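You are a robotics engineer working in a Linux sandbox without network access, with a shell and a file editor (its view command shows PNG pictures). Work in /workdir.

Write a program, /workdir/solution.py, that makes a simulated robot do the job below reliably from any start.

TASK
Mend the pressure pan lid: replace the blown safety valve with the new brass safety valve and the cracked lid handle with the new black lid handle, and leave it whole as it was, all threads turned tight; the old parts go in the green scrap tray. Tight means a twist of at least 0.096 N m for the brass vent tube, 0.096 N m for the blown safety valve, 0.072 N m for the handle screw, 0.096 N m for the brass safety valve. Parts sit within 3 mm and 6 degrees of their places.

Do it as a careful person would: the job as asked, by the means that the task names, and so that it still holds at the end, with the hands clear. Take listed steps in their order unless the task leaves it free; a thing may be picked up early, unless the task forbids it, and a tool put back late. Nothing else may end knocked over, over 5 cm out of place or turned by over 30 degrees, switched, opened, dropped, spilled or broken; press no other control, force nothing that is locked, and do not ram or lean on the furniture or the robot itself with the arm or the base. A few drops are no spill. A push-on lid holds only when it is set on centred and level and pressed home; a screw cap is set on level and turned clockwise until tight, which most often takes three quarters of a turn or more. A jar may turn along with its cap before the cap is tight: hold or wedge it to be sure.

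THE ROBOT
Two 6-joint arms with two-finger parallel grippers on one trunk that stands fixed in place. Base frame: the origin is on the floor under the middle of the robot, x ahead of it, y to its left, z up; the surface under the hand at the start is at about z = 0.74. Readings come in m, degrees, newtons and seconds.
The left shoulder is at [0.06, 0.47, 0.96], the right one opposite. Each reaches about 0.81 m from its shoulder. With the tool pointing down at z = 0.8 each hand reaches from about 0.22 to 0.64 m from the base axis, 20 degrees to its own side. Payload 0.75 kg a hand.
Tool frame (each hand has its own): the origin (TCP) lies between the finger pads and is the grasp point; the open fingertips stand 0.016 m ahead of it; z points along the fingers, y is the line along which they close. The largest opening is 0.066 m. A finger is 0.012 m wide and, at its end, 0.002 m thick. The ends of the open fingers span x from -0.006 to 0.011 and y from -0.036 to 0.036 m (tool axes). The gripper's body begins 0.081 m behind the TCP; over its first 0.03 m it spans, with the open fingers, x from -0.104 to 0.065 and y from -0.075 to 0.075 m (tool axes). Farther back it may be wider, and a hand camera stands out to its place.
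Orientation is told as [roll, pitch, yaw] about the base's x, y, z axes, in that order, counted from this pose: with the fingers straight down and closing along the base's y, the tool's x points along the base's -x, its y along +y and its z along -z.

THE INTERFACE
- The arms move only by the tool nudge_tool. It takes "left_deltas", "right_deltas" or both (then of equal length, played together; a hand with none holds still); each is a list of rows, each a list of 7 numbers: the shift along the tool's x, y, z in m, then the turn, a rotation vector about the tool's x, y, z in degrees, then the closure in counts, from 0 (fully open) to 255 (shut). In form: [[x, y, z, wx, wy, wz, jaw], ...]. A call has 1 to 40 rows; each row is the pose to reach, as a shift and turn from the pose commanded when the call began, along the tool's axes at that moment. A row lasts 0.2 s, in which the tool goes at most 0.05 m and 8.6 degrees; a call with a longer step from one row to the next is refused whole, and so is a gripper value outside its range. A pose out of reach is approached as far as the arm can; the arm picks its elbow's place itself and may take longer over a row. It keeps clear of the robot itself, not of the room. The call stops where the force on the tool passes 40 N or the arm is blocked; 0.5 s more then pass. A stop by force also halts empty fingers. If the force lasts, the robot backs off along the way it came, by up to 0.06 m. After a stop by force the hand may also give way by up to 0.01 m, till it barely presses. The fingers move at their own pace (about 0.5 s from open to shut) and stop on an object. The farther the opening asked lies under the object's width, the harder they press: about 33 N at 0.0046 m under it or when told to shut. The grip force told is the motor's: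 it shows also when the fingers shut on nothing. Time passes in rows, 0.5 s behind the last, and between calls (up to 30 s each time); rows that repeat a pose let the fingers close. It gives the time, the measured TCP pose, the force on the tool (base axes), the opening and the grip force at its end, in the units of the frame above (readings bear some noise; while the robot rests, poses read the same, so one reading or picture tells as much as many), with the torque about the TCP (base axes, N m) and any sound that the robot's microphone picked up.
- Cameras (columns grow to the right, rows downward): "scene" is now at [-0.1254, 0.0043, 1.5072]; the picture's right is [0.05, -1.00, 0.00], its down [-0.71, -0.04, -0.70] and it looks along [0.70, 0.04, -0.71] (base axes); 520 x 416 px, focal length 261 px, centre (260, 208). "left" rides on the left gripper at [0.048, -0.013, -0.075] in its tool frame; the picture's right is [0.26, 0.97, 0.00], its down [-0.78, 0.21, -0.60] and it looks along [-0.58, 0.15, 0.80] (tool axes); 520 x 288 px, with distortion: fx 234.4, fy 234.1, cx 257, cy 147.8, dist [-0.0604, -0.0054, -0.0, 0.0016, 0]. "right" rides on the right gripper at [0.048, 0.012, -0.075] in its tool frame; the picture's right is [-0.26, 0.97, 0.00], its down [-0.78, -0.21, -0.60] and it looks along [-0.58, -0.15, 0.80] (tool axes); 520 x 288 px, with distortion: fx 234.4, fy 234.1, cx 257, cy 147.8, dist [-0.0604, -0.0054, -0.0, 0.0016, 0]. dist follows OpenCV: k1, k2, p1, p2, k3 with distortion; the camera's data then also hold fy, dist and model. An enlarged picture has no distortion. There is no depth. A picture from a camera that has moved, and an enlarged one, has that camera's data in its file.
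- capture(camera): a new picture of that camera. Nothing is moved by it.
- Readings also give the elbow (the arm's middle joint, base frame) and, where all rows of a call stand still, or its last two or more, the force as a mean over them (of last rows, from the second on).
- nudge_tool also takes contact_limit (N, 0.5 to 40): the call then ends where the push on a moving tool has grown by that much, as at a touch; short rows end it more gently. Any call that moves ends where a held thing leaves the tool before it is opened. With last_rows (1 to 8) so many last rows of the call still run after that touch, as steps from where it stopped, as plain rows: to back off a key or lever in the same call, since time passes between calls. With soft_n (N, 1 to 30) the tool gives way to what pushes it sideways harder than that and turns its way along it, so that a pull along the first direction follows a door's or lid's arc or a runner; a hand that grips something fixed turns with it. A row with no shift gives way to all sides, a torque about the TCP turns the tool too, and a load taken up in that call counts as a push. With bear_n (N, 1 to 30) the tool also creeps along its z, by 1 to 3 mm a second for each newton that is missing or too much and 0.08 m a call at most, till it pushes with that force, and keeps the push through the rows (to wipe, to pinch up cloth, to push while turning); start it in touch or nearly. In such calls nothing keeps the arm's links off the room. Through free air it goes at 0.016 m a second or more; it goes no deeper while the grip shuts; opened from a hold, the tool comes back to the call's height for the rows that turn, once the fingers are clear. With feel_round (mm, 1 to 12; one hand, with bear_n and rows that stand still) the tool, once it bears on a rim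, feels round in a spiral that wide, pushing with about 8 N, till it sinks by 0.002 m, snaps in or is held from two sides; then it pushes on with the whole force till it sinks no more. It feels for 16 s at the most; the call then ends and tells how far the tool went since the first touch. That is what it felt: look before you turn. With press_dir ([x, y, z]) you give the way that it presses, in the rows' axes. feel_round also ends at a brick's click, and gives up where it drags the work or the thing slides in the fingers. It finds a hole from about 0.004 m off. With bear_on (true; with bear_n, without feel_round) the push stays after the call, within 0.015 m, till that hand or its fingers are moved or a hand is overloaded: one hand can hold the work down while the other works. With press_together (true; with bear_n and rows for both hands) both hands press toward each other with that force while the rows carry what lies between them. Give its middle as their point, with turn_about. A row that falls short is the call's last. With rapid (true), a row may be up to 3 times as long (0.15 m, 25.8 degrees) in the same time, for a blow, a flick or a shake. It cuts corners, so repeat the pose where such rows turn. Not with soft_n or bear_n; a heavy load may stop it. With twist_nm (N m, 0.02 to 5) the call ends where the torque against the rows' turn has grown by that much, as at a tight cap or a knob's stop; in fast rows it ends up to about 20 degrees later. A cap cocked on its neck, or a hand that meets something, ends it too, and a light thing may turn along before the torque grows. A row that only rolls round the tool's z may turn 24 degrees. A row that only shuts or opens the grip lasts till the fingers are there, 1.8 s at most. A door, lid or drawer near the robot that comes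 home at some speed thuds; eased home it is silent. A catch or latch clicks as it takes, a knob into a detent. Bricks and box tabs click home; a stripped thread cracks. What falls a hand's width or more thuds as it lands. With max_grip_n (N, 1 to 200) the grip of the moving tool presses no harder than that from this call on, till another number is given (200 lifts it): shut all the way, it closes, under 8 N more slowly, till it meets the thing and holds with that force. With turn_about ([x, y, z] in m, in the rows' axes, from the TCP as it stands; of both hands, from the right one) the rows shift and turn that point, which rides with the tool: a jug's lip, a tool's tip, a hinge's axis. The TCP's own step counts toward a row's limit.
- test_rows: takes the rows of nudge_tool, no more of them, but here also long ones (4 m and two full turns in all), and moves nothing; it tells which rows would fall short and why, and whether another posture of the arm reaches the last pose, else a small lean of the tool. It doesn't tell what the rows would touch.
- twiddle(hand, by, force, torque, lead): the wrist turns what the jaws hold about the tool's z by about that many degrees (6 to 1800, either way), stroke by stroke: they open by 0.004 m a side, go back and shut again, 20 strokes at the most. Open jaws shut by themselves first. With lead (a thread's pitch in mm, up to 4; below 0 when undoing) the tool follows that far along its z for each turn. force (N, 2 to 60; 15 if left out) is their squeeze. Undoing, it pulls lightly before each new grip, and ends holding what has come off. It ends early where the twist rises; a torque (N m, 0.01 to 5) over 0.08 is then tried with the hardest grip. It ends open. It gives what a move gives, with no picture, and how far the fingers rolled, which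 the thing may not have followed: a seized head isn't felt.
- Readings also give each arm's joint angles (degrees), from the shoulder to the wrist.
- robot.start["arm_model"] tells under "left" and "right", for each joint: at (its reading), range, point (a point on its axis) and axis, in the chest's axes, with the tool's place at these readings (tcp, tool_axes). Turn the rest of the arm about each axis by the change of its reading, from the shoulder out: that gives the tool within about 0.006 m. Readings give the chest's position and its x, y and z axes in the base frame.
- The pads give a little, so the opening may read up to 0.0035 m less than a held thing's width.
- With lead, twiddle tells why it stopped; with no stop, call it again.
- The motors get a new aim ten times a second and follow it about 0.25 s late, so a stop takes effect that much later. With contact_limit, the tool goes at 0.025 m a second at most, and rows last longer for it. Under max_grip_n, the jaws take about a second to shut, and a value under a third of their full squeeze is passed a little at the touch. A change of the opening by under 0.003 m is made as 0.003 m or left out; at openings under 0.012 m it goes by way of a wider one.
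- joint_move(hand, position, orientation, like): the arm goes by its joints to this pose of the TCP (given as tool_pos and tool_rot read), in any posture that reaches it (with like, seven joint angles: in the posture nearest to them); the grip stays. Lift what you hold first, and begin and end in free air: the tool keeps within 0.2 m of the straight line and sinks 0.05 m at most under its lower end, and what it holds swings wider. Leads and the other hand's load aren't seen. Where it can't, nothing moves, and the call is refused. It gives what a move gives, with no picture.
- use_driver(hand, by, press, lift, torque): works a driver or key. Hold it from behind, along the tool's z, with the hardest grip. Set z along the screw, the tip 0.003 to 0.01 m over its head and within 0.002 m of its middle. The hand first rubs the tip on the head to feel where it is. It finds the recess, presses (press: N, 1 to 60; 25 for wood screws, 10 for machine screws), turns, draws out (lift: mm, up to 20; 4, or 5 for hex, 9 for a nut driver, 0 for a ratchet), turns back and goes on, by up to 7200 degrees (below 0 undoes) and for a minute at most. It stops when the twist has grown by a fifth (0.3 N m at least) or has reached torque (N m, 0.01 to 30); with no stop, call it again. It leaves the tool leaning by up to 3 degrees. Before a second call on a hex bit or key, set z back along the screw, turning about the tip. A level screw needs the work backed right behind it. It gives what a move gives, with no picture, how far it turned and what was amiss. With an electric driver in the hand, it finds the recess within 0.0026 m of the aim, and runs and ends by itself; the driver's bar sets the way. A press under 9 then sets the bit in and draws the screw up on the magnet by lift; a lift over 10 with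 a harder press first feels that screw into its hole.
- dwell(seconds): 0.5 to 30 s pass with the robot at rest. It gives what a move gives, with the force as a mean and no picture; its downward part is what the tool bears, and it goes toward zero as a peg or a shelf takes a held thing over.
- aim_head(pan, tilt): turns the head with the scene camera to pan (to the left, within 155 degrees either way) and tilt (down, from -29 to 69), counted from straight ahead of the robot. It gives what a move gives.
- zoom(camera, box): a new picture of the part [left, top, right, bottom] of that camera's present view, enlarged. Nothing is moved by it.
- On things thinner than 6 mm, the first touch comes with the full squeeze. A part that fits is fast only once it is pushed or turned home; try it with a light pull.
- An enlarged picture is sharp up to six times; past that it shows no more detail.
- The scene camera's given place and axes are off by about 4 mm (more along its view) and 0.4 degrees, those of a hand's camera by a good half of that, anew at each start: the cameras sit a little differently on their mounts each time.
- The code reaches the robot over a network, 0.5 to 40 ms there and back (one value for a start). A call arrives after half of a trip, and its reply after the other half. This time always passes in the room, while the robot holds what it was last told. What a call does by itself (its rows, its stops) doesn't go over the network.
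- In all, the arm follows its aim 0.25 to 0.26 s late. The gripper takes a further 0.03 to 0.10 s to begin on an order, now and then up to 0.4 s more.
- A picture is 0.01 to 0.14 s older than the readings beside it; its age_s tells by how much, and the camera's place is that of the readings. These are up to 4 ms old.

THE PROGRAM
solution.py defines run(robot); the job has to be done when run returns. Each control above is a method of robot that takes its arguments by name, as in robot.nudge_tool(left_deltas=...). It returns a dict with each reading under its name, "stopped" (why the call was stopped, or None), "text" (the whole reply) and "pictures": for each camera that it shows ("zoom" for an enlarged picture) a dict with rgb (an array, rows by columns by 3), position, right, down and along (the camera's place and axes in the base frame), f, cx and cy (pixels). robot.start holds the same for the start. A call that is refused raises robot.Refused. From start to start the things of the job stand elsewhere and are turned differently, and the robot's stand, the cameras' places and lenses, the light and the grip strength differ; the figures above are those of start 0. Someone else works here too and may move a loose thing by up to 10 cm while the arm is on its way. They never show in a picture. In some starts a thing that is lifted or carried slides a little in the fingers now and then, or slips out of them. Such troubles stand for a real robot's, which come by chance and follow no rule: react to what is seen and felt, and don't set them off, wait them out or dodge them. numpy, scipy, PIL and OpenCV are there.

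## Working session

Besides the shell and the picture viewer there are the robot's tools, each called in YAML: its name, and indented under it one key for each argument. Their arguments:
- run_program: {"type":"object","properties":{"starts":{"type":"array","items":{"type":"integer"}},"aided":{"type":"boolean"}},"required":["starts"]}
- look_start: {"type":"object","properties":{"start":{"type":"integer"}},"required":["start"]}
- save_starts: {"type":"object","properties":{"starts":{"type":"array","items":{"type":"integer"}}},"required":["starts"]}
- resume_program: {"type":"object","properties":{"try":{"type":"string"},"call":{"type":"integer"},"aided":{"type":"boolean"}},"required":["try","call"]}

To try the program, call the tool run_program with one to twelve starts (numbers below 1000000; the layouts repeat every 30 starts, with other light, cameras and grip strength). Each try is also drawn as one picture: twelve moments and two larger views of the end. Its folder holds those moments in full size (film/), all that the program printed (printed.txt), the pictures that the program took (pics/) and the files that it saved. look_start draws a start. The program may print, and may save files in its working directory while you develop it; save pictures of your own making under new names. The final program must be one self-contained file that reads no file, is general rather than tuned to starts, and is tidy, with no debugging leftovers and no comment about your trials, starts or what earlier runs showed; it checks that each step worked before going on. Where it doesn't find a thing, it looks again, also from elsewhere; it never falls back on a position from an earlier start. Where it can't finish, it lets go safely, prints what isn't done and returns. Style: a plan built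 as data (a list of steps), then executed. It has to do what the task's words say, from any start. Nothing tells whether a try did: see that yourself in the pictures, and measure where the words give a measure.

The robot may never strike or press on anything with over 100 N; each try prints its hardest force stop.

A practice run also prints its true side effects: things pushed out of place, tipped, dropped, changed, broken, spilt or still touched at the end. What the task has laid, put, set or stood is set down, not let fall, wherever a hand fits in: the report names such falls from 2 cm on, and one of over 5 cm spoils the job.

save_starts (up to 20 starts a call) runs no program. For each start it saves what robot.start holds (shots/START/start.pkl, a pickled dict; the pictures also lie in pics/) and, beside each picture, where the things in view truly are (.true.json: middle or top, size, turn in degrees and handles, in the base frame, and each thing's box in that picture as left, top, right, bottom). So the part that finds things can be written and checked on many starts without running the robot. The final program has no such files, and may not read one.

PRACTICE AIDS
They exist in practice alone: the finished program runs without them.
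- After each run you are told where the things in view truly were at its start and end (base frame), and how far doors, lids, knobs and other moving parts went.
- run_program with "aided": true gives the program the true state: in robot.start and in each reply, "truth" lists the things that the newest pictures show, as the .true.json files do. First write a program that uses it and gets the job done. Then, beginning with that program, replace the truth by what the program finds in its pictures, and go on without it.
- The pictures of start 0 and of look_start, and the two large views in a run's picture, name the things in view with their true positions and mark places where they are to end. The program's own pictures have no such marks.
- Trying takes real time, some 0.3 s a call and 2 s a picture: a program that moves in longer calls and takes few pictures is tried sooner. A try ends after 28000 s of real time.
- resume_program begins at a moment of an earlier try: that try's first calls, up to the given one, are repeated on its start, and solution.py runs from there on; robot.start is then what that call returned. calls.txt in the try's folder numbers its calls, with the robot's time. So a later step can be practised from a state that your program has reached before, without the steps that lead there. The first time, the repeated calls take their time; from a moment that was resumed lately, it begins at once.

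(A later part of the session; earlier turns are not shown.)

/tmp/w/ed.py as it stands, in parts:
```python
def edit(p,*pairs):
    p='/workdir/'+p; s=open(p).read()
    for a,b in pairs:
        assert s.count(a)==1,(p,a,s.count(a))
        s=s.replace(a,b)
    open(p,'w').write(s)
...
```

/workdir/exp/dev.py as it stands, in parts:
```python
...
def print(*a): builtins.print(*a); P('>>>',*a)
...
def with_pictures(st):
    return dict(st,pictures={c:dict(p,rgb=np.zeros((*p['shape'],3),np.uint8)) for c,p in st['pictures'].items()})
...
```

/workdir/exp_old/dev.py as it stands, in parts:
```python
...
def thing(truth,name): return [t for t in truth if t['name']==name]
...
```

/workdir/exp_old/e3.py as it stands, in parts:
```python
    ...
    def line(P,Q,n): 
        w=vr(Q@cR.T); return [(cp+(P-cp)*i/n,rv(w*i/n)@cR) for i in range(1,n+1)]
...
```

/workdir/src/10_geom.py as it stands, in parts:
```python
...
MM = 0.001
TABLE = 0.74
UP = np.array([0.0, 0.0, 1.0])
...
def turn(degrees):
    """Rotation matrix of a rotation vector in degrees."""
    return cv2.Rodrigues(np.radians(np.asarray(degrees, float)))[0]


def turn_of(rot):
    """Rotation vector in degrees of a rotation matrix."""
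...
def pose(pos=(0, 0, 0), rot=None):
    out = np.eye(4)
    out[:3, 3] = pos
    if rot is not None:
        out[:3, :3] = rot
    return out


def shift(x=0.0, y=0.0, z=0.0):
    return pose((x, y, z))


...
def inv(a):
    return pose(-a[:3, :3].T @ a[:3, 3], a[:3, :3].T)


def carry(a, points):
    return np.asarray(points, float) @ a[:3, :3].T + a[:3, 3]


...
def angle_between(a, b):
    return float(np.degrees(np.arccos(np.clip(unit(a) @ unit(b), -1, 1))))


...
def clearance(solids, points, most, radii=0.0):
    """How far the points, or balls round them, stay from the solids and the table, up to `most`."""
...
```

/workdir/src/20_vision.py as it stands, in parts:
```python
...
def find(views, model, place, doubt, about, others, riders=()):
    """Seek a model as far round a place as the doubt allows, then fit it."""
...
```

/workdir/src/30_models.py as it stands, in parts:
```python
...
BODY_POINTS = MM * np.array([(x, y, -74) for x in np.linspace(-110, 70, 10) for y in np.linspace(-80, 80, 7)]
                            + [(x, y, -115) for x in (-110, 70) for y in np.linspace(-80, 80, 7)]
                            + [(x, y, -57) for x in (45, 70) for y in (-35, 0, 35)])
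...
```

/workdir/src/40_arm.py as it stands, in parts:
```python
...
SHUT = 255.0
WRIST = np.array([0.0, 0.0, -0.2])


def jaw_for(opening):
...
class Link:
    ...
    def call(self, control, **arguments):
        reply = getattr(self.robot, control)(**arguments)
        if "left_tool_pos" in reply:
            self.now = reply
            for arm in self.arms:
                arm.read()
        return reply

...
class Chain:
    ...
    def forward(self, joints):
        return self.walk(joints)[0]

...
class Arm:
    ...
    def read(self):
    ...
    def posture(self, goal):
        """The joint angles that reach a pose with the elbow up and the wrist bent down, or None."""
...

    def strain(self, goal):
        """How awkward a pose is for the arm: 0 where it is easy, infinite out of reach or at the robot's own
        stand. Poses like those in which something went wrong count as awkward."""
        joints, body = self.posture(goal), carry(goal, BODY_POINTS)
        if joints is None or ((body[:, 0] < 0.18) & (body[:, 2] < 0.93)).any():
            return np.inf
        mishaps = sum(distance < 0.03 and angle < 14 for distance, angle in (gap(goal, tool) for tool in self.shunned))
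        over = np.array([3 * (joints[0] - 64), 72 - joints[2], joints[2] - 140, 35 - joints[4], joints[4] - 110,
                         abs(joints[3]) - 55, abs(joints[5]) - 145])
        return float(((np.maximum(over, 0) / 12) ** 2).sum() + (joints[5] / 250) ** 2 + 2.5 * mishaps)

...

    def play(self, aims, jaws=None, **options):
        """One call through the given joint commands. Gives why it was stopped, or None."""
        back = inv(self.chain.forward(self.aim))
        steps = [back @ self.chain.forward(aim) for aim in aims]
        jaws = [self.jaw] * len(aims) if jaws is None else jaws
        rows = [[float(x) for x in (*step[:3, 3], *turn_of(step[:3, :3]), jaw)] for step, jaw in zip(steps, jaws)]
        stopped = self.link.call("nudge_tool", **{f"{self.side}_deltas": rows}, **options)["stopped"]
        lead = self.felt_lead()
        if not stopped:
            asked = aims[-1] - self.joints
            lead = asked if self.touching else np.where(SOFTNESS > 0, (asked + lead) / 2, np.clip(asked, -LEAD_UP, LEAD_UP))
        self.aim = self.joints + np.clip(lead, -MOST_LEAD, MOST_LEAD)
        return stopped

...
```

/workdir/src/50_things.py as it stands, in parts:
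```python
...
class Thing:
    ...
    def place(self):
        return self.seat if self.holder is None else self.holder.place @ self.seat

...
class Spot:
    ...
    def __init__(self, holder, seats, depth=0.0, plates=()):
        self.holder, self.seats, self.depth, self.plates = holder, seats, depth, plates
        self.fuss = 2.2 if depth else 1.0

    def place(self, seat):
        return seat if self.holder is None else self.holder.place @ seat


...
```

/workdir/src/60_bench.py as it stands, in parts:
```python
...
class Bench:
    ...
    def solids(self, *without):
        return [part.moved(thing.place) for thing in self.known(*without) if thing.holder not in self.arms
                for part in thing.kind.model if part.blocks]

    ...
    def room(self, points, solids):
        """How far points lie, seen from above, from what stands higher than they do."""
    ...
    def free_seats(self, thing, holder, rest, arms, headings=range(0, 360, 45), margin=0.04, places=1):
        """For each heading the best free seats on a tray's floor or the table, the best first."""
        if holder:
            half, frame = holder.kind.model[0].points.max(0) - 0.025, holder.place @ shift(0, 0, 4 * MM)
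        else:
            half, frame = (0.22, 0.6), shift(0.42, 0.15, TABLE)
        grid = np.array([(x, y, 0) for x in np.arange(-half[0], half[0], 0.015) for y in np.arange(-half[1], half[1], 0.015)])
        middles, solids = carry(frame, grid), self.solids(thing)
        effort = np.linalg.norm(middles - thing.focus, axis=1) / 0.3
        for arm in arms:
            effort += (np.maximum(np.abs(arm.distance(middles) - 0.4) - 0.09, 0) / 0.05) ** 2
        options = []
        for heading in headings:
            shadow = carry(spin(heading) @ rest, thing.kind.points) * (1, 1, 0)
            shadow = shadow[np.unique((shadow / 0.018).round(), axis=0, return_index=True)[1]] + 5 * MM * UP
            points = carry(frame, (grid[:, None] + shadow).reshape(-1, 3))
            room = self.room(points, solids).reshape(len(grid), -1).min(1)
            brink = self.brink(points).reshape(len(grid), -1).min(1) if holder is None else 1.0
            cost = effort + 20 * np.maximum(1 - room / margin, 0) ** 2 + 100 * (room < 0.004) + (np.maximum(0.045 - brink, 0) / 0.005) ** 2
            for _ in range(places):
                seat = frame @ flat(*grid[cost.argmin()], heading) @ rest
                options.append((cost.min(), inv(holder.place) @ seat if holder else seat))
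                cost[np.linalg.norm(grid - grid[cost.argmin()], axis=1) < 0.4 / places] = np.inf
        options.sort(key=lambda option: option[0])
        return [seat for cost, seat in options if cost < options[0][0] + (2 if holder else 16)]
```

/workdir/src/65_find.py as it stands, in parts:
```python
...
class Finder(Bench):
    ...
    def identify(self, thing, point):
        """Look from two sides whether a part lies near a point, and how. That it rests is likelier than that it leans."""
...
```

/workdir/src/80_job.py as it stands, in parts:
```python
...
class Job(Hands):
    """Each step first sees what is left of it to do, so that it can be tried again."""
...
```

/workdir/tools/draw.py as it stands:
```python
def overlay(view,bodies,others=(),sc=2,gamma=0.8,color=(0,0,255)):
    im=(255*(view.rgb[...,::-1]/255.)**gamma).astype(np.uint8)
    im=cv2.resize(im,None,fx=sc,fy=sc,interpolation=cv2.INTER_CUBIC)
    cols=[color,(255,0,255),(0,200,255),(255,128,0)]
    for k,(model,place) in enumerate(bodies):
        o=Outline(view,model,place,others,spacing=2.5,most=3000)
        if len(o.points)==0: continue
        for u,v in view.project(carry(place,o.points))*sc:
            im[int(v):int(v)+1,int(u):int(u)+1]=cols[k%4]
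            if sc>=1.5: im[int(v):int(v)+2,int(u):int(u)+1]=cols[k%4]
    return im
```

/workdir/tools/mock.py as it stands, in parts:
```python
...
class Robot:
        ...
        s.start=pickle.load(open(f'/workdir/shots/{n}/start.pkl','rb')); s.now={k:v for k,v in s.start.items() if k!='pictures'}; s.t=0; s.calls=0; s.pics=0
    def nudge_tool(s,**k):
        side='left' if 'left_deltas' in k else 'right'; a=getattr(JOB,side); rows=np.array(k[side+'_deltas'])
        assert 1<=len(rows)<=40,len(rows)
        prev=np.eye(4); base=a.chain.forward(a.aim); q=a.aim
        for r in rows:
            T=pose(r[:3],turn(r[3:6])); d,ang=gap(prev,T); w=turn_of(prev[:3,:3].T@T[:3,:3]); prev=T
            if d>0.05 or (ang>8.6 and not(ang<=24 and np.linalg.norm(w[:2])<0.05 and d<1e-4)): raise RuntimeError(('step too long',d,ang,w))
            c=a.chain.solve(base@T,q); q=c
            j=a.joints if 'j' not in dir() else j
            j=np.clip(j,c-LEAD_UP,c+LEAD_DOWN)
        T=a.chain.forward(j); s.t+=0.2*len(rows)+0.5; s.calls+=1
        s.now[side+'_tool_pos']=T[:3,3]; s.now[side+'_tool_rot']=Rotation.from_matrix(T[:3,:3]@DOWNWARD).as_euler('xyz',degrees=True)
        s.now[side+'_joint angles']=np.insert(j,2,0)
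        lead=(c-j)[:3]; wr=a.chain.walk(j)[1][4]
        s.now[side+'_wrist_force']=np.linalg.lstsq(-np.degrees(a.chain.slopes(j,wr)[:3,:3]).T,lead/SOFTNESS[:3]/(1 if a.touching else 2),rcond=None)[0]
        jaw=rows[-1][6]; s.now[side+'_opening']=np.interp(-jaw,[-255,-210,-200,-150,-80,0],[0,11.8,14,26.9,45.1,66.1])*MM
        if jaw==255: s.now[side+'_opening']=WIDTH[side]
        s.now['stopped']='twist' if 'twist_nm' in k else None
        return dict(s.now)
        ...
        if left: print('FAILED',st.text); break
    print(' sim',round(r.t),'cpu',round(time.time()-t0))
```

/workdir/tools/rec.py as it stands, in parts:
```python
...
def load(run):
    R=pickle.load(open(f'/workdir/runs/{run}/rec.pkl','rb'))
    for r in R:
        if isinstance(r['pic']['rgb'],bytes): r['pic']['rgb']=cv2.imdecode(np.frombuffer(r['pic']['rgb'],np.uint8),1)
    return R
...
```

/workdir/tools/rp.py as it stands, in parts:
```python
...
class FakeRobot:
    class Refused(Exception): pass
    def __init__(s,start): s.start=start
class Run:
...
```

```bash
cd /workdir; cat /tmp/w/ed.py; cat > /tmp/w/e5.py <<'E'
exec(open('/tmp/w/ed.py').read())
edit('src/40_arm.py',
("""        joints, body = self.posture(goal), carry(goal, BODY_POINTS)
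        if joints is None or ((body[:, 0] < 0.18) & (body[:, 2] < 0.93)).any():
            return np.inf
""","""        joints, body = self.posture(goal), carry(goal, (0, 0, -0.07))
        cramped = (STAND + 0.03 - body[0]) * 1e3 * (body[2] < 0.95)
        if joints is None or cramped > 30:
            return np.inf
"""),
("abs(joints[3]) - 55, abs(joints[5]) - 145])","abs(joints[3]) - 55, abs(joints[5]) - 145, cramped])"),
("WRIST = np.array([0.0, 0.0, -0.2])\n","WRIST = np.array([0.0, 0.0, -0.2])\nSTAND = 0.232\n"))
E
python3 /tmp/w/e5.py; timeout 280 python3 tools/mock.py -v 17 | grep -A8 "put the blown valve" | cut -c1-200
```

```text
def edit(p,*pairs):
    p='/workdir/'+p; s=open(p).read()
    for a,b in pairs:
        assert s.count(a)==1,(p,a,s.count(a))
        s=s.replace(a,b)
    open(p,'w').write(s)
def cut(p,a,b,new):
    p='/workdir/'+p; s=open(p).read(); assert s.count(a)==1,(a,s.count(a)); i=s.index(a); j=s.index(b,i) if b else len(s); open(p,'w').write(s[:i]+new+s[j:])
put the blown valve in the scrap tray sim 659 calls 302 pics 142 cpu 12.2
   take left new valve cost 16.8 lean 38 open 35 tip [ 0.   -5.61  6.24] q [ 61.  27. 134. -41.  50. -21.]
   put left new valve None [485. 585. 747.] 0 cost 6.7 lean 53 open 35 q [ -34.   56.   75.   42.   86. -141.]
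   take left new valve cost 0.2 lean 0 open 32 tip [ 1.    1.73 -0.5 ] q [-15.  36.  98.  -0.  46.  45.]
   put left new valve lid [46.   0.  40.4] 90 cost 0.2 lean 0 open 32 q [48. 38. 85.  0. 57. 90.]
stand the new valve in its hole sim 741 calls 346 pics 164 cpu 15.2
screw the new valve in sim 795 calls 366 pics 174 cpu 0.4
tighten the new valve sim 833 calls 395 pics 186 cpu 0.3
   take left new handle cost 0.0 lean 0 open 44 tip [115.    0.   38.5] q [ -0.  22. 115.   0.  43.  -0.]
```

```bash
cd /workdir; cat > /tmp/w/e6.py <<'E'
exec(open('/tmp/w/ed.py').read())
edit('src/40_arm.py',
("""        cramped = (STAND + 0.03 - body[0]) * 1e3 * (body[2] < 0.95)
        if joints is None or cramped > 30:
            return np.inf
""","""        if joints is None or body[0] < 0.28 and body[2] < 0.9 and (body[0] < 0.22 or self.meets_body(goal, joints)):
            return np.inf
"""),
("abs(joints[5]) - 145, cramped])","abs(joints[5]) - 145])"),
("STAND = 0.232\n",""),
("""    def strain(self, goal):
        \"\"\"How awkward a pose is for the arm: 0 where it is easy, infinite out of reach or at the robot's own
        stand. Poses""","""    def meets_body(self, goal, joints):
        \"\"\"Asks the robot whether its own body would keep the hand from a pose, or leave it little room.\"\"\"
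        way = [shift(0.02, 0, 0.05) @ self.chain.forward(self.aim + share * (joints - self.aim)) for share in (0.33, 0.67, 1)]
        rows = self.rows(way + [shift(-7 * MM) @ self.chain.forward(joints)], [self.jaw] * 4)
        return "4 (" in self.link.call("test_rows", **rows)["text"]

    def strain(self, goal):
        \"\"\"How awkward a pose is for the arm: 0 where it is easy, infinite out of reach or at the robot's own
        body. Poses"""),
("def meets_body(self, goal, joints)","def meets_body(self, joints)"),("self.meets_body(goal, joints)","self.meets_body(joints)"),
("""    def play(self, aims, jaws=None, **options):
        \"\"\"One call through the given joint commands. Gives why it was stopped, or None.\"\"\"
        back = inv(self.chain.forward(self.aim))
        steps = [back @ self.chain.forward(aim) for aim in aims]
        jaws = [self.jaw] * len(aims) if jaws is None else jaws
        rows = [[float(x) for x in (*step[:3, 3], *turn_of(step[:3, :3]), jaw)] for step, jaw in zip(steps, jaws)]
        stopped = self.link.call("nudge_tool", **{f"{self.side}_deltas": rows}, **options)["stopped"]
""","""    def rows(self, poses, jaws):
        \"\"\"The argument of a call that leads the tool through poses, as the robot reads them.\"\"\"
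        steps = inv(self.chain.forward(self.aim)) @ np.array(poses)
        return {f"{self.side}_deltas": [[float(x) for x in (*step[:3, 3], *turn_of(step[:3, :3]), jaw)]
                                        for step, jaw in zip(steps, jaws)]}

    def play(self, aims, jaws=None, **options):
        \"\"\"One call through the given joint commands. Gives why it was stopped, or None.\"\"\"
        rows = self.rows([self.chain.forward(aim) for aim in aims], jaws or [self.jaw] * len(aims))
        stopped = self.link.call("nudge_tool", **rows, **options)["stopped"]
"""))
edit('src/60_bench.py',("half, frame = (0.22, 0.6), shift(0.42, 0.15, TABLE)","half, frame = (0.175, 0.6), shift(0.47, 0.15, TABLE)"))
edit('tools/mock.py',("    def nudge_tool(s,**k):","""    tests=0
    def test_rows(s,**k):
        side='left' if 'left_deltas' in k else 'right'; a=getattr(JOB,side); r=np.array(k[side+'_deltas'])[-1]; s.tests+=1
        T=a.chain.forward(a.aim)@pose(r[:3],turn(r[3:6]))
        x=carry(T,MM*np.array([(-55,71,-220),(-55,-71,-220),(78,0,-131),(18,84,-10),(18,-84,-10)]))[:,0].min()
        return {'text':'row 4 (x' if x<0.16 else 'ok'}
    def nudge_tool(s,**k):"""),("print(' sim',round(r.t),'cpu'","print(' tests',r.tests,' sim',round(r.t),'cpu'"))
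E
python3 /tmp/w/e6.py; (timeout 280 python3 tools/mock.py -v 17 | grep -A8 -E "put the blown valve|tests" | cut -c1-200) & timeout 280 python3 tools/mock.py 16 9; wait
```

```text
put the blown valve in the scrap tray sim 659 calls 302 pics 142 cpu 13.3
   take left new valve cost 3.8 lean 8 open 35 tip [ 0.   -5.69  2.73] q [ 40.  14. 143. -18.  25. 118.]
   put left new valve None [549.35 222.59 748.96] 165 cost 1.6 lean 8 open 35 q [ 24.  53.  64.   8.  62. -85.]
   take left new valve cost 17.1 lean 45 open 35 tip [ 0.    0.   -0.16] q [  11.   58.   65.   49.   70. -118.]
   put left new valve lid [46.   0.  40.4] -120 cost 10.1 lean 45 open 35 q [ 66.  49.  77. -44.  75. -52.]
stand the new valve in its hole sim 736 calls 345 pics 164 cpu 19.7
screw the new valve in sim 785 calls 363 pics 174 cpu 0.4
tighten the new valve sim 823 calls 392 pics 186 cpu 0.2
   take left new handle cost 0.0 lean 0 open 44 tip [115.    0.   38.5] q [ -0.  22. 115.   0.  43.  -0.]
--
 tests 80  sim 1314 cpu 59
16 drag [-30.  10.] -16   inners 0/0  outers 0/7  guardg 0/1  crackedh 0/2  blownv 0/0  blownv 0/0  newv 0/0  newh 1/1  guardg 0/0  inners 0/0  outers 1/0 tests 60  sim 1302 cpu 48
9 drag [-80.   0.] -16   inners 0/0  outers 1/15  guardg 0/1  crackedh 1/10  blownv 1/1  blownv 0/8  newv 7/53  newv 0/0  newh 0/1  guardg 0/0  inners 0/0  outers 1/0 tests 4  sim 1317 cpu 64
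```

```bash
cd /workdir; for r in 029_start3 029_start8 029_start9 029_start4 030_start33 030_start8 030_start48 030_start34; do echo == $r; grep -E "(TAKE|PUT) \w+ new valve|STEP 1[0-3] |>>>.*valve" runs/$r/log.txt | cut -c1-150 | head -14; done
```

```text
== 029_start3
#700 STEP 10 stand the new valve in its hole t 1125.1 real 1788
#706  TAKE left new valve cost 2.2 lean 1 open 35 tip [5.2 3.  7.5] q [-17.  28. 115.  -1.  39. -32.]
#720  PUT left new valve None [561.2 567.8 749. ] 30 cost 0.9 lean 3 open 35 q [-13.  45.  80.   2.  54. 105.]
#739  TAKE left new valve cost 11.2 lean 39 open 35 tip [5.2 3.  3.4] q [-27.  48.  85.  50.  56.  60.]
#758  PUT left new valve None [561.2 567.8 749. ] 30 cost 2.1 lean 31 open 35 q [-24.  46.  86.  41.  52.  67.]
#775  TAKE left new valve cost 10.9 lean 37 open 35 tip [5.2 3.  3.4] q [-26.  47.  85.  47.  55.  61.]
#801  PUT left new valve lid [46.   0.  40.4] 90 cost 6.4 lean 52 open 35 q [ 66.  47.  86. -48.  78. 135.]
#829 STEP 11 screw the new valve in t 1284.3 real 1945
#866 STEP 12 tighten the new valve t 1362.2 real 2020
#901 STEP 13 put the new handle on t 1395.7 real 2064
== 029_start8
#714 STEP 10 stand the new valve in its hole t 1143.3 real 1657
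#720 >>> Setback in 'stand the new valve in its hole': the new valve is not where it was
#750 STEP 10 stand the new valve in its hole t 1208.4 real 1741
#753  TAKE left new valve cost 2.2 lean 1 open 35 tip [5.2 3.  3.5] q [  7.  31. 106.   1.  44. -75.]
#773  PUT left new valve None [307.2  61.3 749. ] 120 cost 0.8 lean 1 open 35 q [59. 41. 88.  1. 52. 89.]
#794  TAKE left new valve cost 10.8 lean 36 open 35 tip [5.2 3.  3.4] q [ 74.  48.  82. -39.  67. -53.]
#835 >>> Setback in 'stand the new valve in its hole': row 1 steps farther than a row can; nothing moved
#838 STEP 10 stand the new valve in its hole t 1328.4 real 1845
#841  TAKE left new valve cost 11.1 lean 39 open 35 tip [5.2 3.  3.4] q [ 75.  50.  81. -40.  70. -51.]
#881 >>> Setback in 'stand the new valve in its hole': row 1 steps farther than a row can; nothing moved
#881 >>> Setback in 'stand the new valve in its hole': row 1 steps farther than a row can; nothing moved
#881 >>> Setback in 'stand the new valve in its hole': row 1 steps farther than a row can; nothing moved
#881 >>> Setback in 'stand the new valve in its hole': row 1 steps farther than a row can; nothing moved
== 029_start9
#724 STEP 10 stand the new valve in its hole t 1121.7 real 1712
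#731  TAKE left new valve cost 12.6 lean 36 open 27 tip [4.9 2.8 6.2] q [-23.  53.  73.  14.  88.  18.]
#748  PUT left new valve lid [46.   0.  40.4] 90 cost 6.3 lean 51 open 35 q [ 62.  42.  94. -59.  64. 130.]
#901 STEP 11 screw the new valve in t 1325.2 real 1942
#947 STEP 12 tighten the new valve t 1413.8 real 2023
#982 STEP 13 put the new handle on t 1449.3 real 2072
== 029_start4
#697 STEP 10 stand the new valve in its hole t 1137.7 real 1794
#703  TAKE left new valve cost 7.3 lean 5 open 35 tip [-0.  -0.  -0.2] q [ 14.  20. 128.   8.  31.   4.]
#721  PUT left new valve lid [46.   0.  40.4] -30 cost 4.6 lean 44 open 35 q [32. 43. 91. 55. 57. 60.]
#956 >>> Setback in 'stand the new valve in its hole': the new valve does not go into its place
#957 STEP 10 stand the new valve in its hole t 1420.8 real 2178
#957  PUT left new valve lid [46.   0.  40.4] -30 cost 4.1 lean 44 open 35 q [31. 47. 81. 51. 63. 65.]
#1192 >>> Setback in 'stand the new valve in its hole': the new valve does not go into its place
#1193 STEP 10 stand the new valve in its hole t 1669.7 real 2517
#1193  PUT left new valve lid [46.   0.  40.4] 120 cost 5.2 lean 44 open 35 q [ 62.  54.  66. -50.  71. -61.]
#1235 STEP 11 screw the new valve in t 1719.3 real 2576
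#1283 STEP 12 tighten the new valve t 1805.9 real 2666
#1318 STEP 13 put the new handle on t 1842.8 real 2713
== 030_start33
#594 STEP 10 stand the new valve in its hole t 1028.3 real 1989
#599  TAKE left new valve cost 2.2 lean 2 open 35 tip [5.2 3.  7.5] q [-16.  28. 114.  -2.  39. -30.]
#618  PUT left new valve None [514.4 207.6 749. ] -15 cost 0.7 lean 2 open 35 q [ 28.  48.  74.   2.  58. 101.]
#634  TAKE left new valve cost 16.5 lean 47 open 35 tip [ 2.4  1.4 -0.2] q [  12.   54.   77.   53.   65. -124.]
#660  PUT left new valve lid [46.   0.  40.4] 90 cost 9.4 lean 44 open 35 q [ 64.  47.  81. -41.  77. -49.]
#684 STEP 11 screw the new valve in t 1154.2 real 2134
#722 STEP 12 tighten the new valve t 1242.2 real 2261
#756 STEP 13 put the new handle on t 1284.4 real 2329
== 030_start8
#731 STEP 10 stand the new valve in its hole t 1260.3 real 2395
#737 >>> Setback in 'stand the new valve in its hole': the new valve is not where it was
#762 STEP 10 stand the new valve in its hole t 1328.1 real 2526
#765  TAKE left new valve cost 2.2 lean 1 open 35 tip [5.2 3.  3.5] q [  7.  31. 107.   2.  43. -75.]
#784  PUT left new valve None [529.4 327.6 749. ] -15 cost 0.3 lean 1 open 35 q [ 17.  44.  82.  -1.  56. -87.]
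#801  TAKE left new valve cost 15.9 lean 44 open 35 tip [ 2.4  1.4 -0.2] q [  -0.   53.   77.   44.   73. -127.]
#818  PUT left new valve lid [46.   0.  40.4] 90 cost 9.7 lean 45 open 35 q [ 55.  50.  75. -41.  81. -48.]
#906 STEP 11 screw the new valve in t 1504.1 real 2760
#947 STEP 12 tighten the new valve t 1590.6 real 2868
#984 STEP 13 put the new handle on t 1634.8 real 2932
== 030_start48
#634 STEP 10 stand the new valve in its hole t 1080.0 real 2095
#640  TAKE left new valve cost 16.9 lean 46 open 35 tip [-0.  -0.  -0.2] q [ -31.   41.  105.   40.   69. -149.]
#660  PUT left new valve lid [46.   0.  40.4] -30 cost 10.3 lean 45 open 35 q [32. 40. 98. 61. 53. 57.]
#842 >>> Setback in 'stand the new valve in its hole': the left arm stopped: stopped in row 10 (left hand): the force on the tool passed its limit at 
#895 STEP 10 stand the new valve in its hole t 1464.7 real 2710
#898  TAKE left new valve cost 2.6 lean 6 open 35 tip [4.9 2.8 8.3] q [60. 52. 66. -6. 60. 76.]
#915  PUT left new valve None [335.6 182.4 749. ] 165 cost 0.8 lean 7 open 35 q [ 43.  30. 110.  11.  36. -68.]
#928  TAKE left new valve cost 17.0 lean 45 open 35 tip [-0.  -0.  -0.2] q [ 61.  52.  79. -28.  85. 150.]
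#953  PUT left new valve lid [46.   0.  40.4] 90 cost 11.5 lean 46 open 35 q [ 58.  46.  84. -67.  40. -72.]
#981 STEP 11 screw the new valve in t 1599.2 real 2889
#1039 >>> Setback in 'screw the new valve in': the lid is not where it was
#1052 STEP 11 screw the new valve in t 1715.6 real 3038
#1081 STEP 12 tighten the new valve t 1763.1 real 3086
#1083 >>> Setback in 'tighten the new valve': the lid is not where it was
== 030_start34
#670 STEP 10 stand the new valve in its hole t 1214.4 real 2355
#675  TAKE left new valve cost 10.9 lean 10 open 35 tip [-0.6 -0.4 -0.1] q [ 15.  18. 133.   6.  21.   7.]
#697  PUT left new valve lid [46.   0.  40.4] -30 cost 7.0 lean 38 open 35 q [34. 41. 90. 48. 52. 71.]
#819 >>> Setback in 'stand the new valve in its hole': the new valve does not go into its place
#822  PUT left new valve None [515. 525. 747.] -120 cost 2.7 lean 35 open 35 q [-21.  50.  78.  31.  73.  48.]
#841 STEP 10 stand the new valve in its hole t 1427.8 real 2675
#841  TAKE left new valve cost 0.2 lean 3 open 32 tip [-2.   0.  -0.5] q [-8. 40. 89.  1. 54. 51.]
#863  PUT left new valve lid [46.   0.  40.4] -30 cost 0.3 lean 1 open 32 q [49. 45. 71. -0. 65. 88.]
#891 STEP 11 screw the new valve in t 1485.6 real 2745
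#934 STEP 12 tighten the new valve t 1582.2 real 2864
#975 STEP 13 put the new handle on t 1630.2 real 2934
```

```bash
cd /workdir; cat /tmp/w/h3.py; grep -c identify runs/030*/log.txt runs/029*/log.txt
```

```text
"""Replay all recorded identify calls with their recorded pictures."""
import sys; sys.path.insert(0,'/workdir/tools')
from rp import *
QUIET[0]=True
for name in sys.argv[1:]:
    R=Run(name); J=R.job; log=open(f'/workdir/runs/{name}/log.txt').read().split('\n'); lines=[x for x in log if ' identify ' in x]
    for l,line in zip([l for l in R.looks if l['f']=='identify'],lines):
        end=int(line.split()[0][1:]); restore(J,l['state'],True); thing=J.things[l['thing']]
        sights=[x for x in R.looks if x['f']=='sight' and l['n']<x['n']<=end]; used={i for x in sights for i,_ in x['views']}
        pics=[k for k in sorted(R.pics) if l['n']<k<=end and k not in used]
        def travel(arm,tool,opening=None):
            if not pics: raise KeyError
            k=pics[0]; prev=[x for x in sights if x['n']<k]
            if prev and 'after' in prev[-1]: restore(J,prev[-1]['after'],True)
            m=k
            while 'left_tool_pos' not in R.call(m)['reply']: m-=1
            J.link.now=R.call(m)['reply']; arm.read(); arm.learnt_at=arm.joints
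        J.travel=travel; J.sight=lambda *a,**k:True; J.visit=lambda *a:None
        for arm in J.arms: arm.views=lambda point,*sp,arm=arm:[View(R.picture(pics.pop(0)),arm.place@arm.mount)] if sp!=(0.2,) else None
        scores=[]; _m=max
        def mx(*a,**k):
            o=_m(*a,**k)
            if isinstance(o,Trial): scores.append((round(o.score,2),o.tilt,round(angle_between(o.place[:3,2],UP))))
            return o
        import rp; rp.max=mx; t=time.time()
        try: ok=J.identify(thing,l['point'])
        except KeyError: ok='more'
        del rp.max
        print(name,end,thing.name,'was',' True ' in line,'now',ok,scores,*((carry(thing.place,thing.kind.middle)*1e3,) if ok is True else ()),line[line.find('TRUE'):] if 'TRUE' in line else '','%.0fs'%(time.time()-t))
runs/030_start16/log.txt:10
runs/030_start30/log.txt:16
runs/030_start31/log.txt:2
runs/030_start32/log.txt:2
runs/030_start33/log.txt:1
runs/030_start34/log.txt:6
runs/030_start37/log.txt:2
runs/030_start41/log.txt:96
runs/030_start42/log.txt:1
runs/030_start47/log.txt:1
runs/030_start48/log.txt:2
runs/030_start8/log.txt:2
runs/029_start0/log.txt:1
runs/029_start1/log.txt:1
runs/029_start10/log.txt:1
runs/029_start11/log.txt:1
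runs/029_start16/log.txt:2
runs/029_start2/log.txt:6
runs/029_start3/log.txt:3
runs/029_start4/log.txt:1
runs/029_start5/log.txt:1
runs/029_start7/log.txt:2
runs/029_start8/log.txt:3
runs/029_start9/log.txt:1
```

```bash
cd /workdir; python3 - <<'E'
exec(open('/tmp/w/ed.py').read())
edit('src/50_things.py',("self.fuss = 2.2 if depth","self.fuss = 3.2 if depth"))
s=open('/tmp/w/h3.py').read()
a=s.index("        scores=[]; _m=max"); 
s=s[:a]+'''        t=time.time(); import rp
        for th in J.things.values():
            th.__dict__.setdefault('misses',[]); th.__dict__.setdefault('tries',0)
        for th in Job(FakeRobot(with_pictures(R.D['begin']))).things.values(): J.things[th.name].tint=th.tint
        first=[]; _m=max
        def mx(*a,**k):
            o=_m(*a,**k)
            if isinstance(o,Trial): first.append(round(o.score,2))
            return o
        rp.max=mx
        try: o=J.identify(thing,l['point']); o=('%.2f'%o.score,(carry(o.place,thing.kind.middle)*1e3).round(),'t%d'%angle_between(o.place[:3,2],UP)) if o.score else 'nothing'
        except KeyError: o='more'
        del rp.max
        print(name[:3]+name[9:],end,thing.name,(l['point']*1e3).round(),'was',' True ' in line,'now',first,o,line[line.find('TRUE'):][:60] if 'TRUE' in line else '','%.0fs'%(time.time()-t),flush=True)
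'''
s=s.replace("for l,line in zip([l for l in R.looks if l['f']=='identify'],lines):","for l,line in list(zip([l for l in R.looks if l['f']=='identify'],lines))[:10]:")
open('/tmp/w/h4.py','w').write(s)
E
(timeout 400 python3 /tmp/w/h4.py 030_start16 030_start31 030_start32 030_start33 030_start34 030_start37 > /tmp/w/o1 2>&1 &  timeout 400 python3 /tmp/w/h4.py 030_start30 030_start42 030_start47 030_start48 030_start8 030_start41 > /tmp/w/o2 2>&1; wait); cat /tmp/w/o1 /tmp/w/o2 | cut -c1-200
```

```text
Traceback (most recent call last):
  File "/tmp/w/h4.py", line 30, in <module>
    try: o=J.identify(thing,l['point']); o=('%.2f'%o.score,(carry(o.place,thing.kind.middle)*1e3).round(),'t%d'%angle_between(o.place[:3,2],UP)) if o.score else 'nothing'
           ~~~~~~~~~~^^^^^^^^^^^^^^^^^^
  File "/workdir/src/65_find.py", line 149, in identify
    tool = min((self.vantage(arm, point, 0.06 + kind.size / 3, turned) for turned in (side, -side)), key=arm.strain)
  File "/workdir/src/65_find.py", line 149, in <genexpr>
    tool = min((self.vantage(arm, point, 0.06 + kind.size / 3, turned) for turned in (side, -side)), key=arm.strain)
                ~~~~~~~~~~~~^^^^^^^^^^^^^^^^^^^^^^^^^^^^^^^^^^^^^^^^^^
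  File "/workdir/src/60_bench.py", line 127, in vantage
    strains = [arm.strain(tool) + 0.5 * k for k, tool in enumerate(poses)]
               ~~~~~~~~~~^^^^^^
  File "/workdir/src/40_arm.py", line 184, in strain
    if joints is None or body[0] < 0.28 and body[2] < 0.9 and (body[0] < 0.22 or self.meets_body(joints)):
                                                                                 ~~~~~~~~~~~~~~~^^^^^^^^
  File "/workdir/src/40_arm.py", line 178, in meets_body
    return "4 (" in self.link.call("test_rows", **rows)["text"]
                    ~~~~~~~~~~~~~~^^^^^^^^^^^^^^^^^^^^^
  File "/workdir/exp/dev.py", line 25, in _spy
    try: r=_call(s,control,**k)
           ~~~~~^^^^^^^^^^^^^^^
  File "/workdir/src/40_arm.py", line 33, in call
    reply = getattr(self.robot, control)(**arguments)
            ~~~~~~~^^^^^^^^^^^^^^^^^^^^^
AttributeError: 'FakeRobot' object has no attribute 'test_rows'
03030 44 new valve [501. 561. 752.] was True now [np.float64(0.95), np.float64(0.98)] ('0.98', array([505., 555., 750.]), 't2') TRUE 502 551 749 y-84 t0 8s
03030 660 outer screw [409.  57. 746.] was False now [0.0] nothing  1s
03030 665 outer screw [406. 105. 764.] was False now [0.0] nothing  1s
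Traceback (most recent call last):
  File "/tmp/w/h4.py", line 30, in <module>
    try: o=J.identify(thing,l['point']); o=('%.2f'%o.score,(carry(o.place,thing.kind.middle)*1e3).round(),'t%d'%angle_between(o.place[:3,2],UP)) if o.score else 'nothing'
           ~~~~~~~~~~^^^^^^^^^^^^^^^^^^
  File "/workdir/src/65_find.py", line 149, in identify
    tool = min((self.vantage(arm, point, 0.06 + kind.size / 3, turned) for turned in (side, -side)), key=arm.strain)
  File "/workdir/src/65_find.py", line 149, in <genexpr>
    tool = min((self.vantage(arm, point, 0.06 + kind.size / 3, turned) for turned in (side, -side)), key=arm.strain)
                ~~~~~~~~~~~~^^^^^^^^^^^^^^^^^^^^^^^^^^^^^^^^^^^^^^^^^^
  File "/workdir/src/60_bench.py", line 127, in vantage
    strains = [arm.strain(tool) + 0.5 * k for k, tool in enumerate(poses)]
               ~~~~~~~~~~^^^^^^
  File "/workdir/src/40_arm.py", line 184, in strain
    if joints is None or body[0] < 0.28 and body[2] < 0.9 and (body[0] < 0.22 or self.meets_body(joints)):
                                                                                 ~~~~~~~~~~~~~~~^^^^^^^^
  File "/workdir/src/40_arm.py", line 178, in meets_body
    return "4 (" in self.link.call("test_rows", **rows)["text"]
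                    ~~~~~~~~~~~~~~^^^^^^^^^^^^^^^^^^^^^
  File "/workdir/exp/dev.py", line 25, in _spy
    try: r=_call(s,control,**k)
           ~~~~~^^^^^^^^^^^^^^^
  File "/workdir/src/40_arm.py", line 33, in call
    reply = getattr(self.robot, control)(**arguments)
            ~~~~~~~^^^^^^^^^^^^^^^^^^^^^
AttributeError: 'FakeRobot' object has no attribute 'test_rows'
```

```bash
cd /workdir; sed -i 's/    def __init__(s,start): s.start=start/    def __init__(s,start): s.start=start\n    def test_rows(s,**k): return {"text":"ok"}/' tools/rp.py; sed -i 's/first.append(round(o.score,2))/first.append(round(float(o.score),2))/' /tmp/w/h4.py
(timeout 400 python3 /tmp/w/h4.py 030_start16 030_start31 030_start32 030_start33 030_start34 030_start37 > /tmp/w/o1 2>&1 &  timeout 400 python3 /tmp/w/h4.py 030_start30 030_start42 030_start47 030_start48 030_start8 030_start41 > /tmp/w/o2 2>&1; wait); cat /tmp/w/o1 /tmp/w/o2 | cut -c1-200
```

```text
03016 44 new valve [310. 194. 752.] was True now [1.01, 0.99] ('0.99', array([317., 198., 752.]), 't0') TRUE 316 197 749 y-22 t0 8s
03016 1116 inner screw [428. 113. 764.] was False now [0.05] nothing  1s
03016 1120 inner screw [351.  25. 746.] was False now [0.52] more  1s
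03016 1127 inner screw [333.  -2. 746.] was False now [0.47] nothing  2s
03016 1132 inner screw [412. 121. 768.] was False now [0.05] nothing  1s
03016 1140 inner screw [391. 457. 769.] was True now [0.32] nothing TRUE 402 462 755 y155 t0 2s
03016 1227 inner screw [268. 474. 746.] was False now [0.27] nothing  2s
03016 1229 inner screw [335. 352. 746.] was False now [0.2] nothing  2s
03016 1234 inner screw [269. 513. 746.] was False now [0.28] nothing  2s
03016 1240 inner screw [393. 456. 769.] was True now [0.27] nothing TRUE 402 462 755 y155 t0 2s
03031 44 new valve [524. 549. 752.] was True now [0.97, 0.95] ('0.95', array([528., 569., 750.]), 't1') TRUE 530 556 749 y106 t0 7s
03031 511 guard [560. 279. 765.] was True now [0.19] nothing TRUE 454 116 779 y-147 t0 2s
03032 43 new valve [267. 320. 752.] was True now [0.94, 0.93] ('0.93', array([267., 323., 752.]), 't0') TRUE 266 320 749 y134 t0 8s
03032 487 guard [493. 392. 755.] was True now [1.0, 0.97] ('0.97', array([494., 395., 754.]), 't0') TRUE 493 390 755 y-127 t0 4s
03033 44 new valve [401. 565. 751.] was True now [0.75, 0.78] ('0.78', array([411., 576., 752.]), 't89') TRUE 409 578 749 y77 t90 8s
03034 46 new valve [373. 375. 753.] was True now [0.89, 0.9] ('0.90', array([373., 377., 756.]), 't45') TRUE 370 379 753 y-92 t44 9s
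03034 1345 outer screw [437. 349. 750.] was False now [0.23] nothing  2s
03034 1351 outer screw [582. 304. 750.] was True now [0.73, 0.63] ('0.63', array([604., 308., 750.]), 't179') TRUE 524 222 751 y-85 t1 3s
03034 1461 outer screw [474. 530. 746.] was False now [0.48] nothing  2s
03034 1463 outer screw [516. 561. 746.] was False now [0.42] nothing  2s
03034 1467 outer screw [367. 479. 746.] was True now [0.39] nothing  2s
03037 44 new valve [408. 470. 752.] was True now [0.98, 0.93] ('0.93', array([408., 471., 751.]), 't2') TRUE 404 475 749 y-7 t0 7s
03037 717 new valve [385.  38. 768.] was True now [0.92, 0.96] ('0.96', array([379.,  42., 777.]), 't2') TRUE 374 43 777 y-7 t0 8s
03030 44 new valve [501. 561. 752.] was True now [0.95, 0.98] ('0.98', array([505., 555., 750.]), 't2') TRUE 502 551 749 y-84 t0 9s
03030 660 outer screw [409.  57. 746.] was False now [0.0] nothing  1s
03030 665 outer screw [406. 105. 764.] was False now [0.0] nothing  1s
03030 670 outer screw [305. 311. 748.] was False now [0.39] nothing  2s
03030 674 outer screw [425.  56. 752.] was False now [0.09] nothing  2s
03030 679 outer screw [421. 176. 769.] was False now [0.05] nothing  2s
03030 688 outer screw [388. 132. 770.] was False now [0.21] nothing  2s
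03030 693 outer screw [398.  37. 746.] was False now [0.0] nothing  1s
03030 701 outer screw [367. 306. 756.] was False now [0.17] nothing  3s
03030 708 outer screw [298.  60. 753.] was False now [0.83, 0.72] ('0.72', array([302.,  51., 749.]), 't0')  6s
03042 44 new valve [358. 343. 752.] was True now [0.96, 0.98] ('0.98', array([355., 342., 750.]), 't0') TRUE 365 355 749 y-165 t0 9s
03047 44 new valve [257. 333. 751.] was True now [0.83, 0.8] ('0.80', array([259., 329., 751.]), 't89') TRUE 261 336 749 y-28 t90 8s
03048 44 new valve [401. 522. 751.] was True now [0.77, 0.78] ('0.78', array([402., 527., 753.]), 't88') TRUE 403 527 749 y-3 t90 6s
03048 895 new valve [342.  -4. 751.] was True now [0.72, 0.69] ('0.69', array([335.,   4., 748.]), 't89') TRUE 344 1 749 y-78 t90 11s
0308 46 new valve [458. 416. 757.] was True now [0.48] nothing TRUE 464 425 758 y-126 t134 6s
0308 762 new valve [454. 408. 753.] was True now [0.88, 0.81] ('0.81', array([465., 415., 755.]), 't91') TRUE 459 415 753 y-171 t90 7s
03041 44 new valve [577. 608. 752.] was True now [0.97, 0.97] ('0.97', array([562., 618., 748.]), 't2') TRUE 572 607 749 y93 t0 7s
03041 513 guard [555. 387. 767.] was False now [0.15] nothing  2s
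03041 518 guard [509. 344. 759.] was False now [0.2] nothing  3s
03041 523 guard [598. 346. 759.] was True now [0.29] nothing TRUE 533 227 779 y-112 t0 4s
03041 926 new handle [ 600. -250.  759.] was False now [0.31] nothing  4s
03041 936 new handle [489. 366. 759.] was False now [0.05] nothing  5s
03041 944 new handle [465. 372. 759.] was False now [0.22] nothing  3s
03041 946 new handle [356. 429. 771.] was False now [0.14] nothing  3s
03041 953 new handle [437. -73. 757.] was False now [0.13] nothing  3s
03041 958 new handle [427. -90. 757.] was False now [0.09] nothing  3s
```

```bash
cd /workdir; cat /tmp/w/pv2.py; grep -n -E "SEARCH|FOUND|identify" runs/030_start16/log.txt | cut -c1-170 | tail -14;  grep -n -E "SEARCH|FOUND" runs/030_start30/log.txt | cut -c1-170; python3 /tmp/w/pv2.py 1.0 3 8:42,46 16:1137,1140 30:705,708
```

```text
import sys; sys.path.insert(0,'/workdir/tools')
from rp import *
ims=[]; sc=float(sys.argv[1]); cols=int(sys.argv[2]); RS={}
for a in sys.argv[3:]:
    run,ns=a.split(':'); R=RS.setdefault(run,None) or Run(run if '_' in run else '030_start'+run); RS[run]=R
    for n in map(int,ns.split(',')):
        im=cv2.resize(R.picture(n)['rgb'][...,::-1],None,fx=sc,fy=sc,interpolation=cv2.INTER_AREA if sc<1 else cv2.INTER_CUBIC).copy(); cv2.putText(im,run+':'+str(n),(5,20),0,0.6,(0,255,255),2); ims.append(im)
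save('pv',ims,cols)
31:#44 FOUND new valve None
866:#1100 SEARCH inner screw [([294.0, 281.0, 743.0], 82)]
876:#1116  identify inner screw [427.7 113.4 763.7] False [73. 73. 73. 73.  0.  0.  0.  0.  0.  0.  0.  0.]
878:#1120  identify inner screw [350.9  25.1 745.7] False [ 0.  0.  0.  0. 38. 25.  0. 52.  0.  0.  0.  0.  0. 59.  0. 51.  0. 53. 44.  0.  0.  0.]
881:#1127  identify inner screw [333.1  -1.5 745.7] False [28. 28. 28. 28. 30. 30. 23. 31. 18. 28. 45. 31. 34. 62.  8. 36. 34. 29. 53. 56. 54. 52.]
890:#1132  identify inner screw [411.7 120.9 768.2] False [72. 72. 72. 71.  0.  0.  0.  0.  0.  0.  0.  0.  0.  0.  0.  0.  0.  0.  0.]
895:#1140  identify inner screw [390.7 456.7 769.2] True [58. 58. 52. 54. 55. 60. 60. 57. 55. 57. 45. 74. 78. 60. 41. 67. 70. 76. 50. 75. 78. 75.] [404.2 458.  776.6] t16
896:#1140 FOUND inner screw repair tray
945:#1207 SEARCH inner screw [([402.0, 462.0, 755.0], 0)]
961:#1227  identify inner screw [268.3 473.7 745.7] False [14. 13. 20. 23. 52. 51. 20. 48. 47. 52. 20. 44. 60. 65. 24. 66. 62. 67. 23. 59. 61. 56.]
963:#1229  identify inner screw [335.1 351.6 745.7] False [48. 27. 29.  0. 36. 26. 25.  0. 26. 46. 39. 23. 35.  0. 49. 56.  0. 28. 35. 26. 43. 29.]
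967:#1234  identify inner screw [269.3 513.2 745.7] False [20. 30. 21. 24. 25. 26. 46. 48. 49. 50. 21. 32. 43. 45. 18. 23. 32. 15. 29. 29. 33. 45.]
981:#1240  identify inner screw [393.2 455.8 769.2] True [41. 38. 27. 49. 49. 32. 15. 32. 33. 33. 38. 58. 64. 63. 43. 64. 77. 67. 43. 73. 81. 59.] [404.  458.9 774.6] t16
982:#1240 FOUND inner screw repair tray
17:#27 SEARCH new valve [([502.0, 551.0, 749.0], 0)]
31:#44 FOUND new valve None
566:#645 SEARCH outer screw [([369.0, 408.0, 755.0], 0), ([295.0, 49.0, 751.0], 0)]
639:#751 FOUND outer screw lidTraceback (most recent call last):
  File "/tmp/w/pv2.py", line 7, in <module>
    im=cv2.resize(R.picture(n)['rgb'][...,::-1],None,fx=sc,fy=sc,interpolation=cv2.INTER_AREA if sc<1 else cv2.INTER_CUBIC).copy(); cv2.putText(im,run+':'+str(n),(5,20),0,0.6,(0,255,255),2); ims.append(im)
                  ~~~~~~~~~^^^
  File "/workdir/tools/rp.py", line 20, in picture
    p=s.pics[n]; return dict(p,rgb=cv2.imdecode(np.frombuffer(p['rgb'],np.uint8),1))
      ~~~~~~^^^
KeyError: 705
```

```bash
cd /workdir; python3 - <<'E'
import pickle
for r,a,b in (('030_start8',36,47),('030_start30',700,710),('030_start16',1133,1141)):
    print(r,[k for k in pickle.load(open(f'runs/{r}/pics.pkl','rb')) if a<=k<=b])
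E
python3 /tmp/w/pv2.py 1.0 3 8:43,46 16:1140 30:704,708
```

```text
030_start8 [36, 37, 38, 39, 40, 42, 43, 45, 46]
030_start30 [700, 701, 706, 708]
030_start16 [1136, 1137, 1139, 1140]Traceback (most recent call last):
  File "/tmp/w/pv2.py", line 7, in <module>
    im=cv2.resize(R.picture(n)['rgb'][...,::-1],None,fx=sc,fy=sc,interpolation=cv2.INTER_AREA if sc<1 else cv2.INTER_CUBIC).copy(); cv2.putText(im,run+':'+str(n),(5,20),0,0.6,(0,255,255),2); ims.append(im)
                  ~~~~~~~~~^^^
  File "/workdir/tools/rp.py", line 20, in picture
    p=s.pics[n]; return dict(p,rgb=cv2.imdecode(np.frombuffer(p['rgb'],np.uint8),1))
      ~~~~~~^^^
KeyError: 704
```

```bash
cd /workdir; python3 /tmp/w/pv2.py 1.0 3 8:43,46 16:1137,1140 30:706,708
```

```text
(no output)
```

View /workdir/view/pv.png

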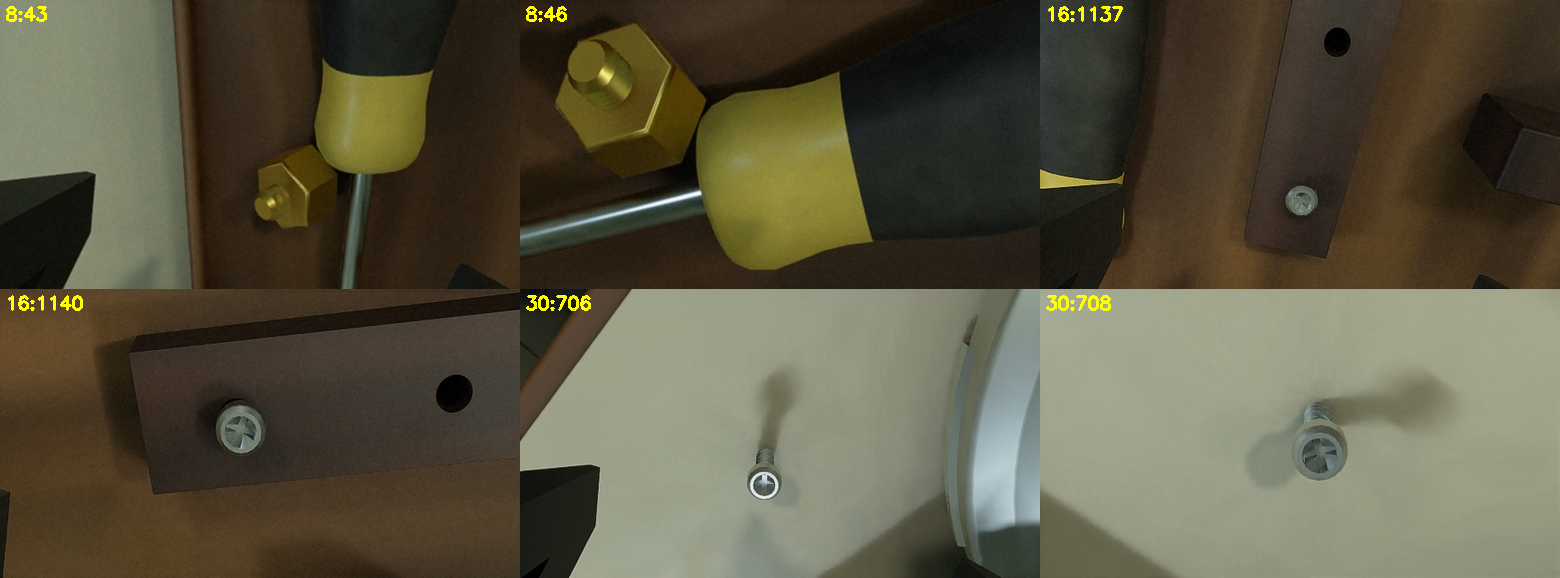

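```bash
cd /workdir; python3 - <<'E'
s=open('/tmp/w/h4.py').read()
s=s.replace("        rp.max=mx\n","""        rp.max=mx
        ims=[]
        def lk(view,thing,place,others=(),_l=likeness):
            o=_l(view,thing,place,others); print('   like %.2f'%o,'alone %.2f'%_l(view,thing,place,others[:1]),(carry(place,thing.kind.middle)*1e3).round(),'t%d'%angle_between(place[:3,2],UP),'cl %.1f'%(1e3*clearance(J.solids(thing,J.things['screwdriver']),carry(place,thing.kind.points),0.03)))
            ims.append((o,overlay(view,[(thing.kind.model,place)]+[x[:2] for x in others[1:]],[others[0]],1.0))); return o
        rp.likeness=lk
""").replace("[:10]:","[:1]:")+"\nsave('pv',[i for _,i in sorted(ims,key=lambda x:-x[0])[:3]],3)\n"
open('/tmp/w/h5.py','w').write(s)
E
python3 /tmp/w/h5.py 030_start8 | cut -c1-200
```

```text
   like 0.50 alone 0.50 [468. 421. 759.] t0 cl 5.0
   like 0.04 alone 0.20 [444. 438. 757.] t89 cl 3.5
   like 0.05 alone 0.15 [448. 439. 758.] t89 cl 4.5
   like 0.03 alone 0.17 [450. 438. 757.] t0 cl 3.2
   like 0.00 alone 0.14 [448. 439. 757.] t89 cl 4.3
   like 0.03 alone 0.17 [450. 438. 757.] t0 cl 3.3
   like 0.00 alone 0.10 [450. 440. 757.] t179 cl 3.4
   like 0.00 alone 0.12 [450. 439. 757.] t179 cl 3.7
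   like 0.00 alone 0.23 [449. 438. 758.] t89 cl 3.2
   like 0.00 alone 0.21 [447. 438. 757.] t114 cl 0.2
   like 0.03 alone 0.24 [452. 438. 756.] t20 cl 1.8
   like 0.00 alone 0.12 [447. 440. 757.] t114 cl 1.4
   like 0.00 alone 0.10 [449. 439. 757.] t135 cl -0.4
   like 0.00 alone 0.21 [448. 439. 757.] t83 cl 2.8
   like 0.00 alone 0.16 [448. 439. 757.] t83 cl 4.0
   like 0.00 alone 0.09 [448. 439. 757.] t115 cl 0.3
0308 46 new valve [458. 416. 757.] was True now [0.48] nothing TRUE 464 425 758 y-126 t134 7s
```

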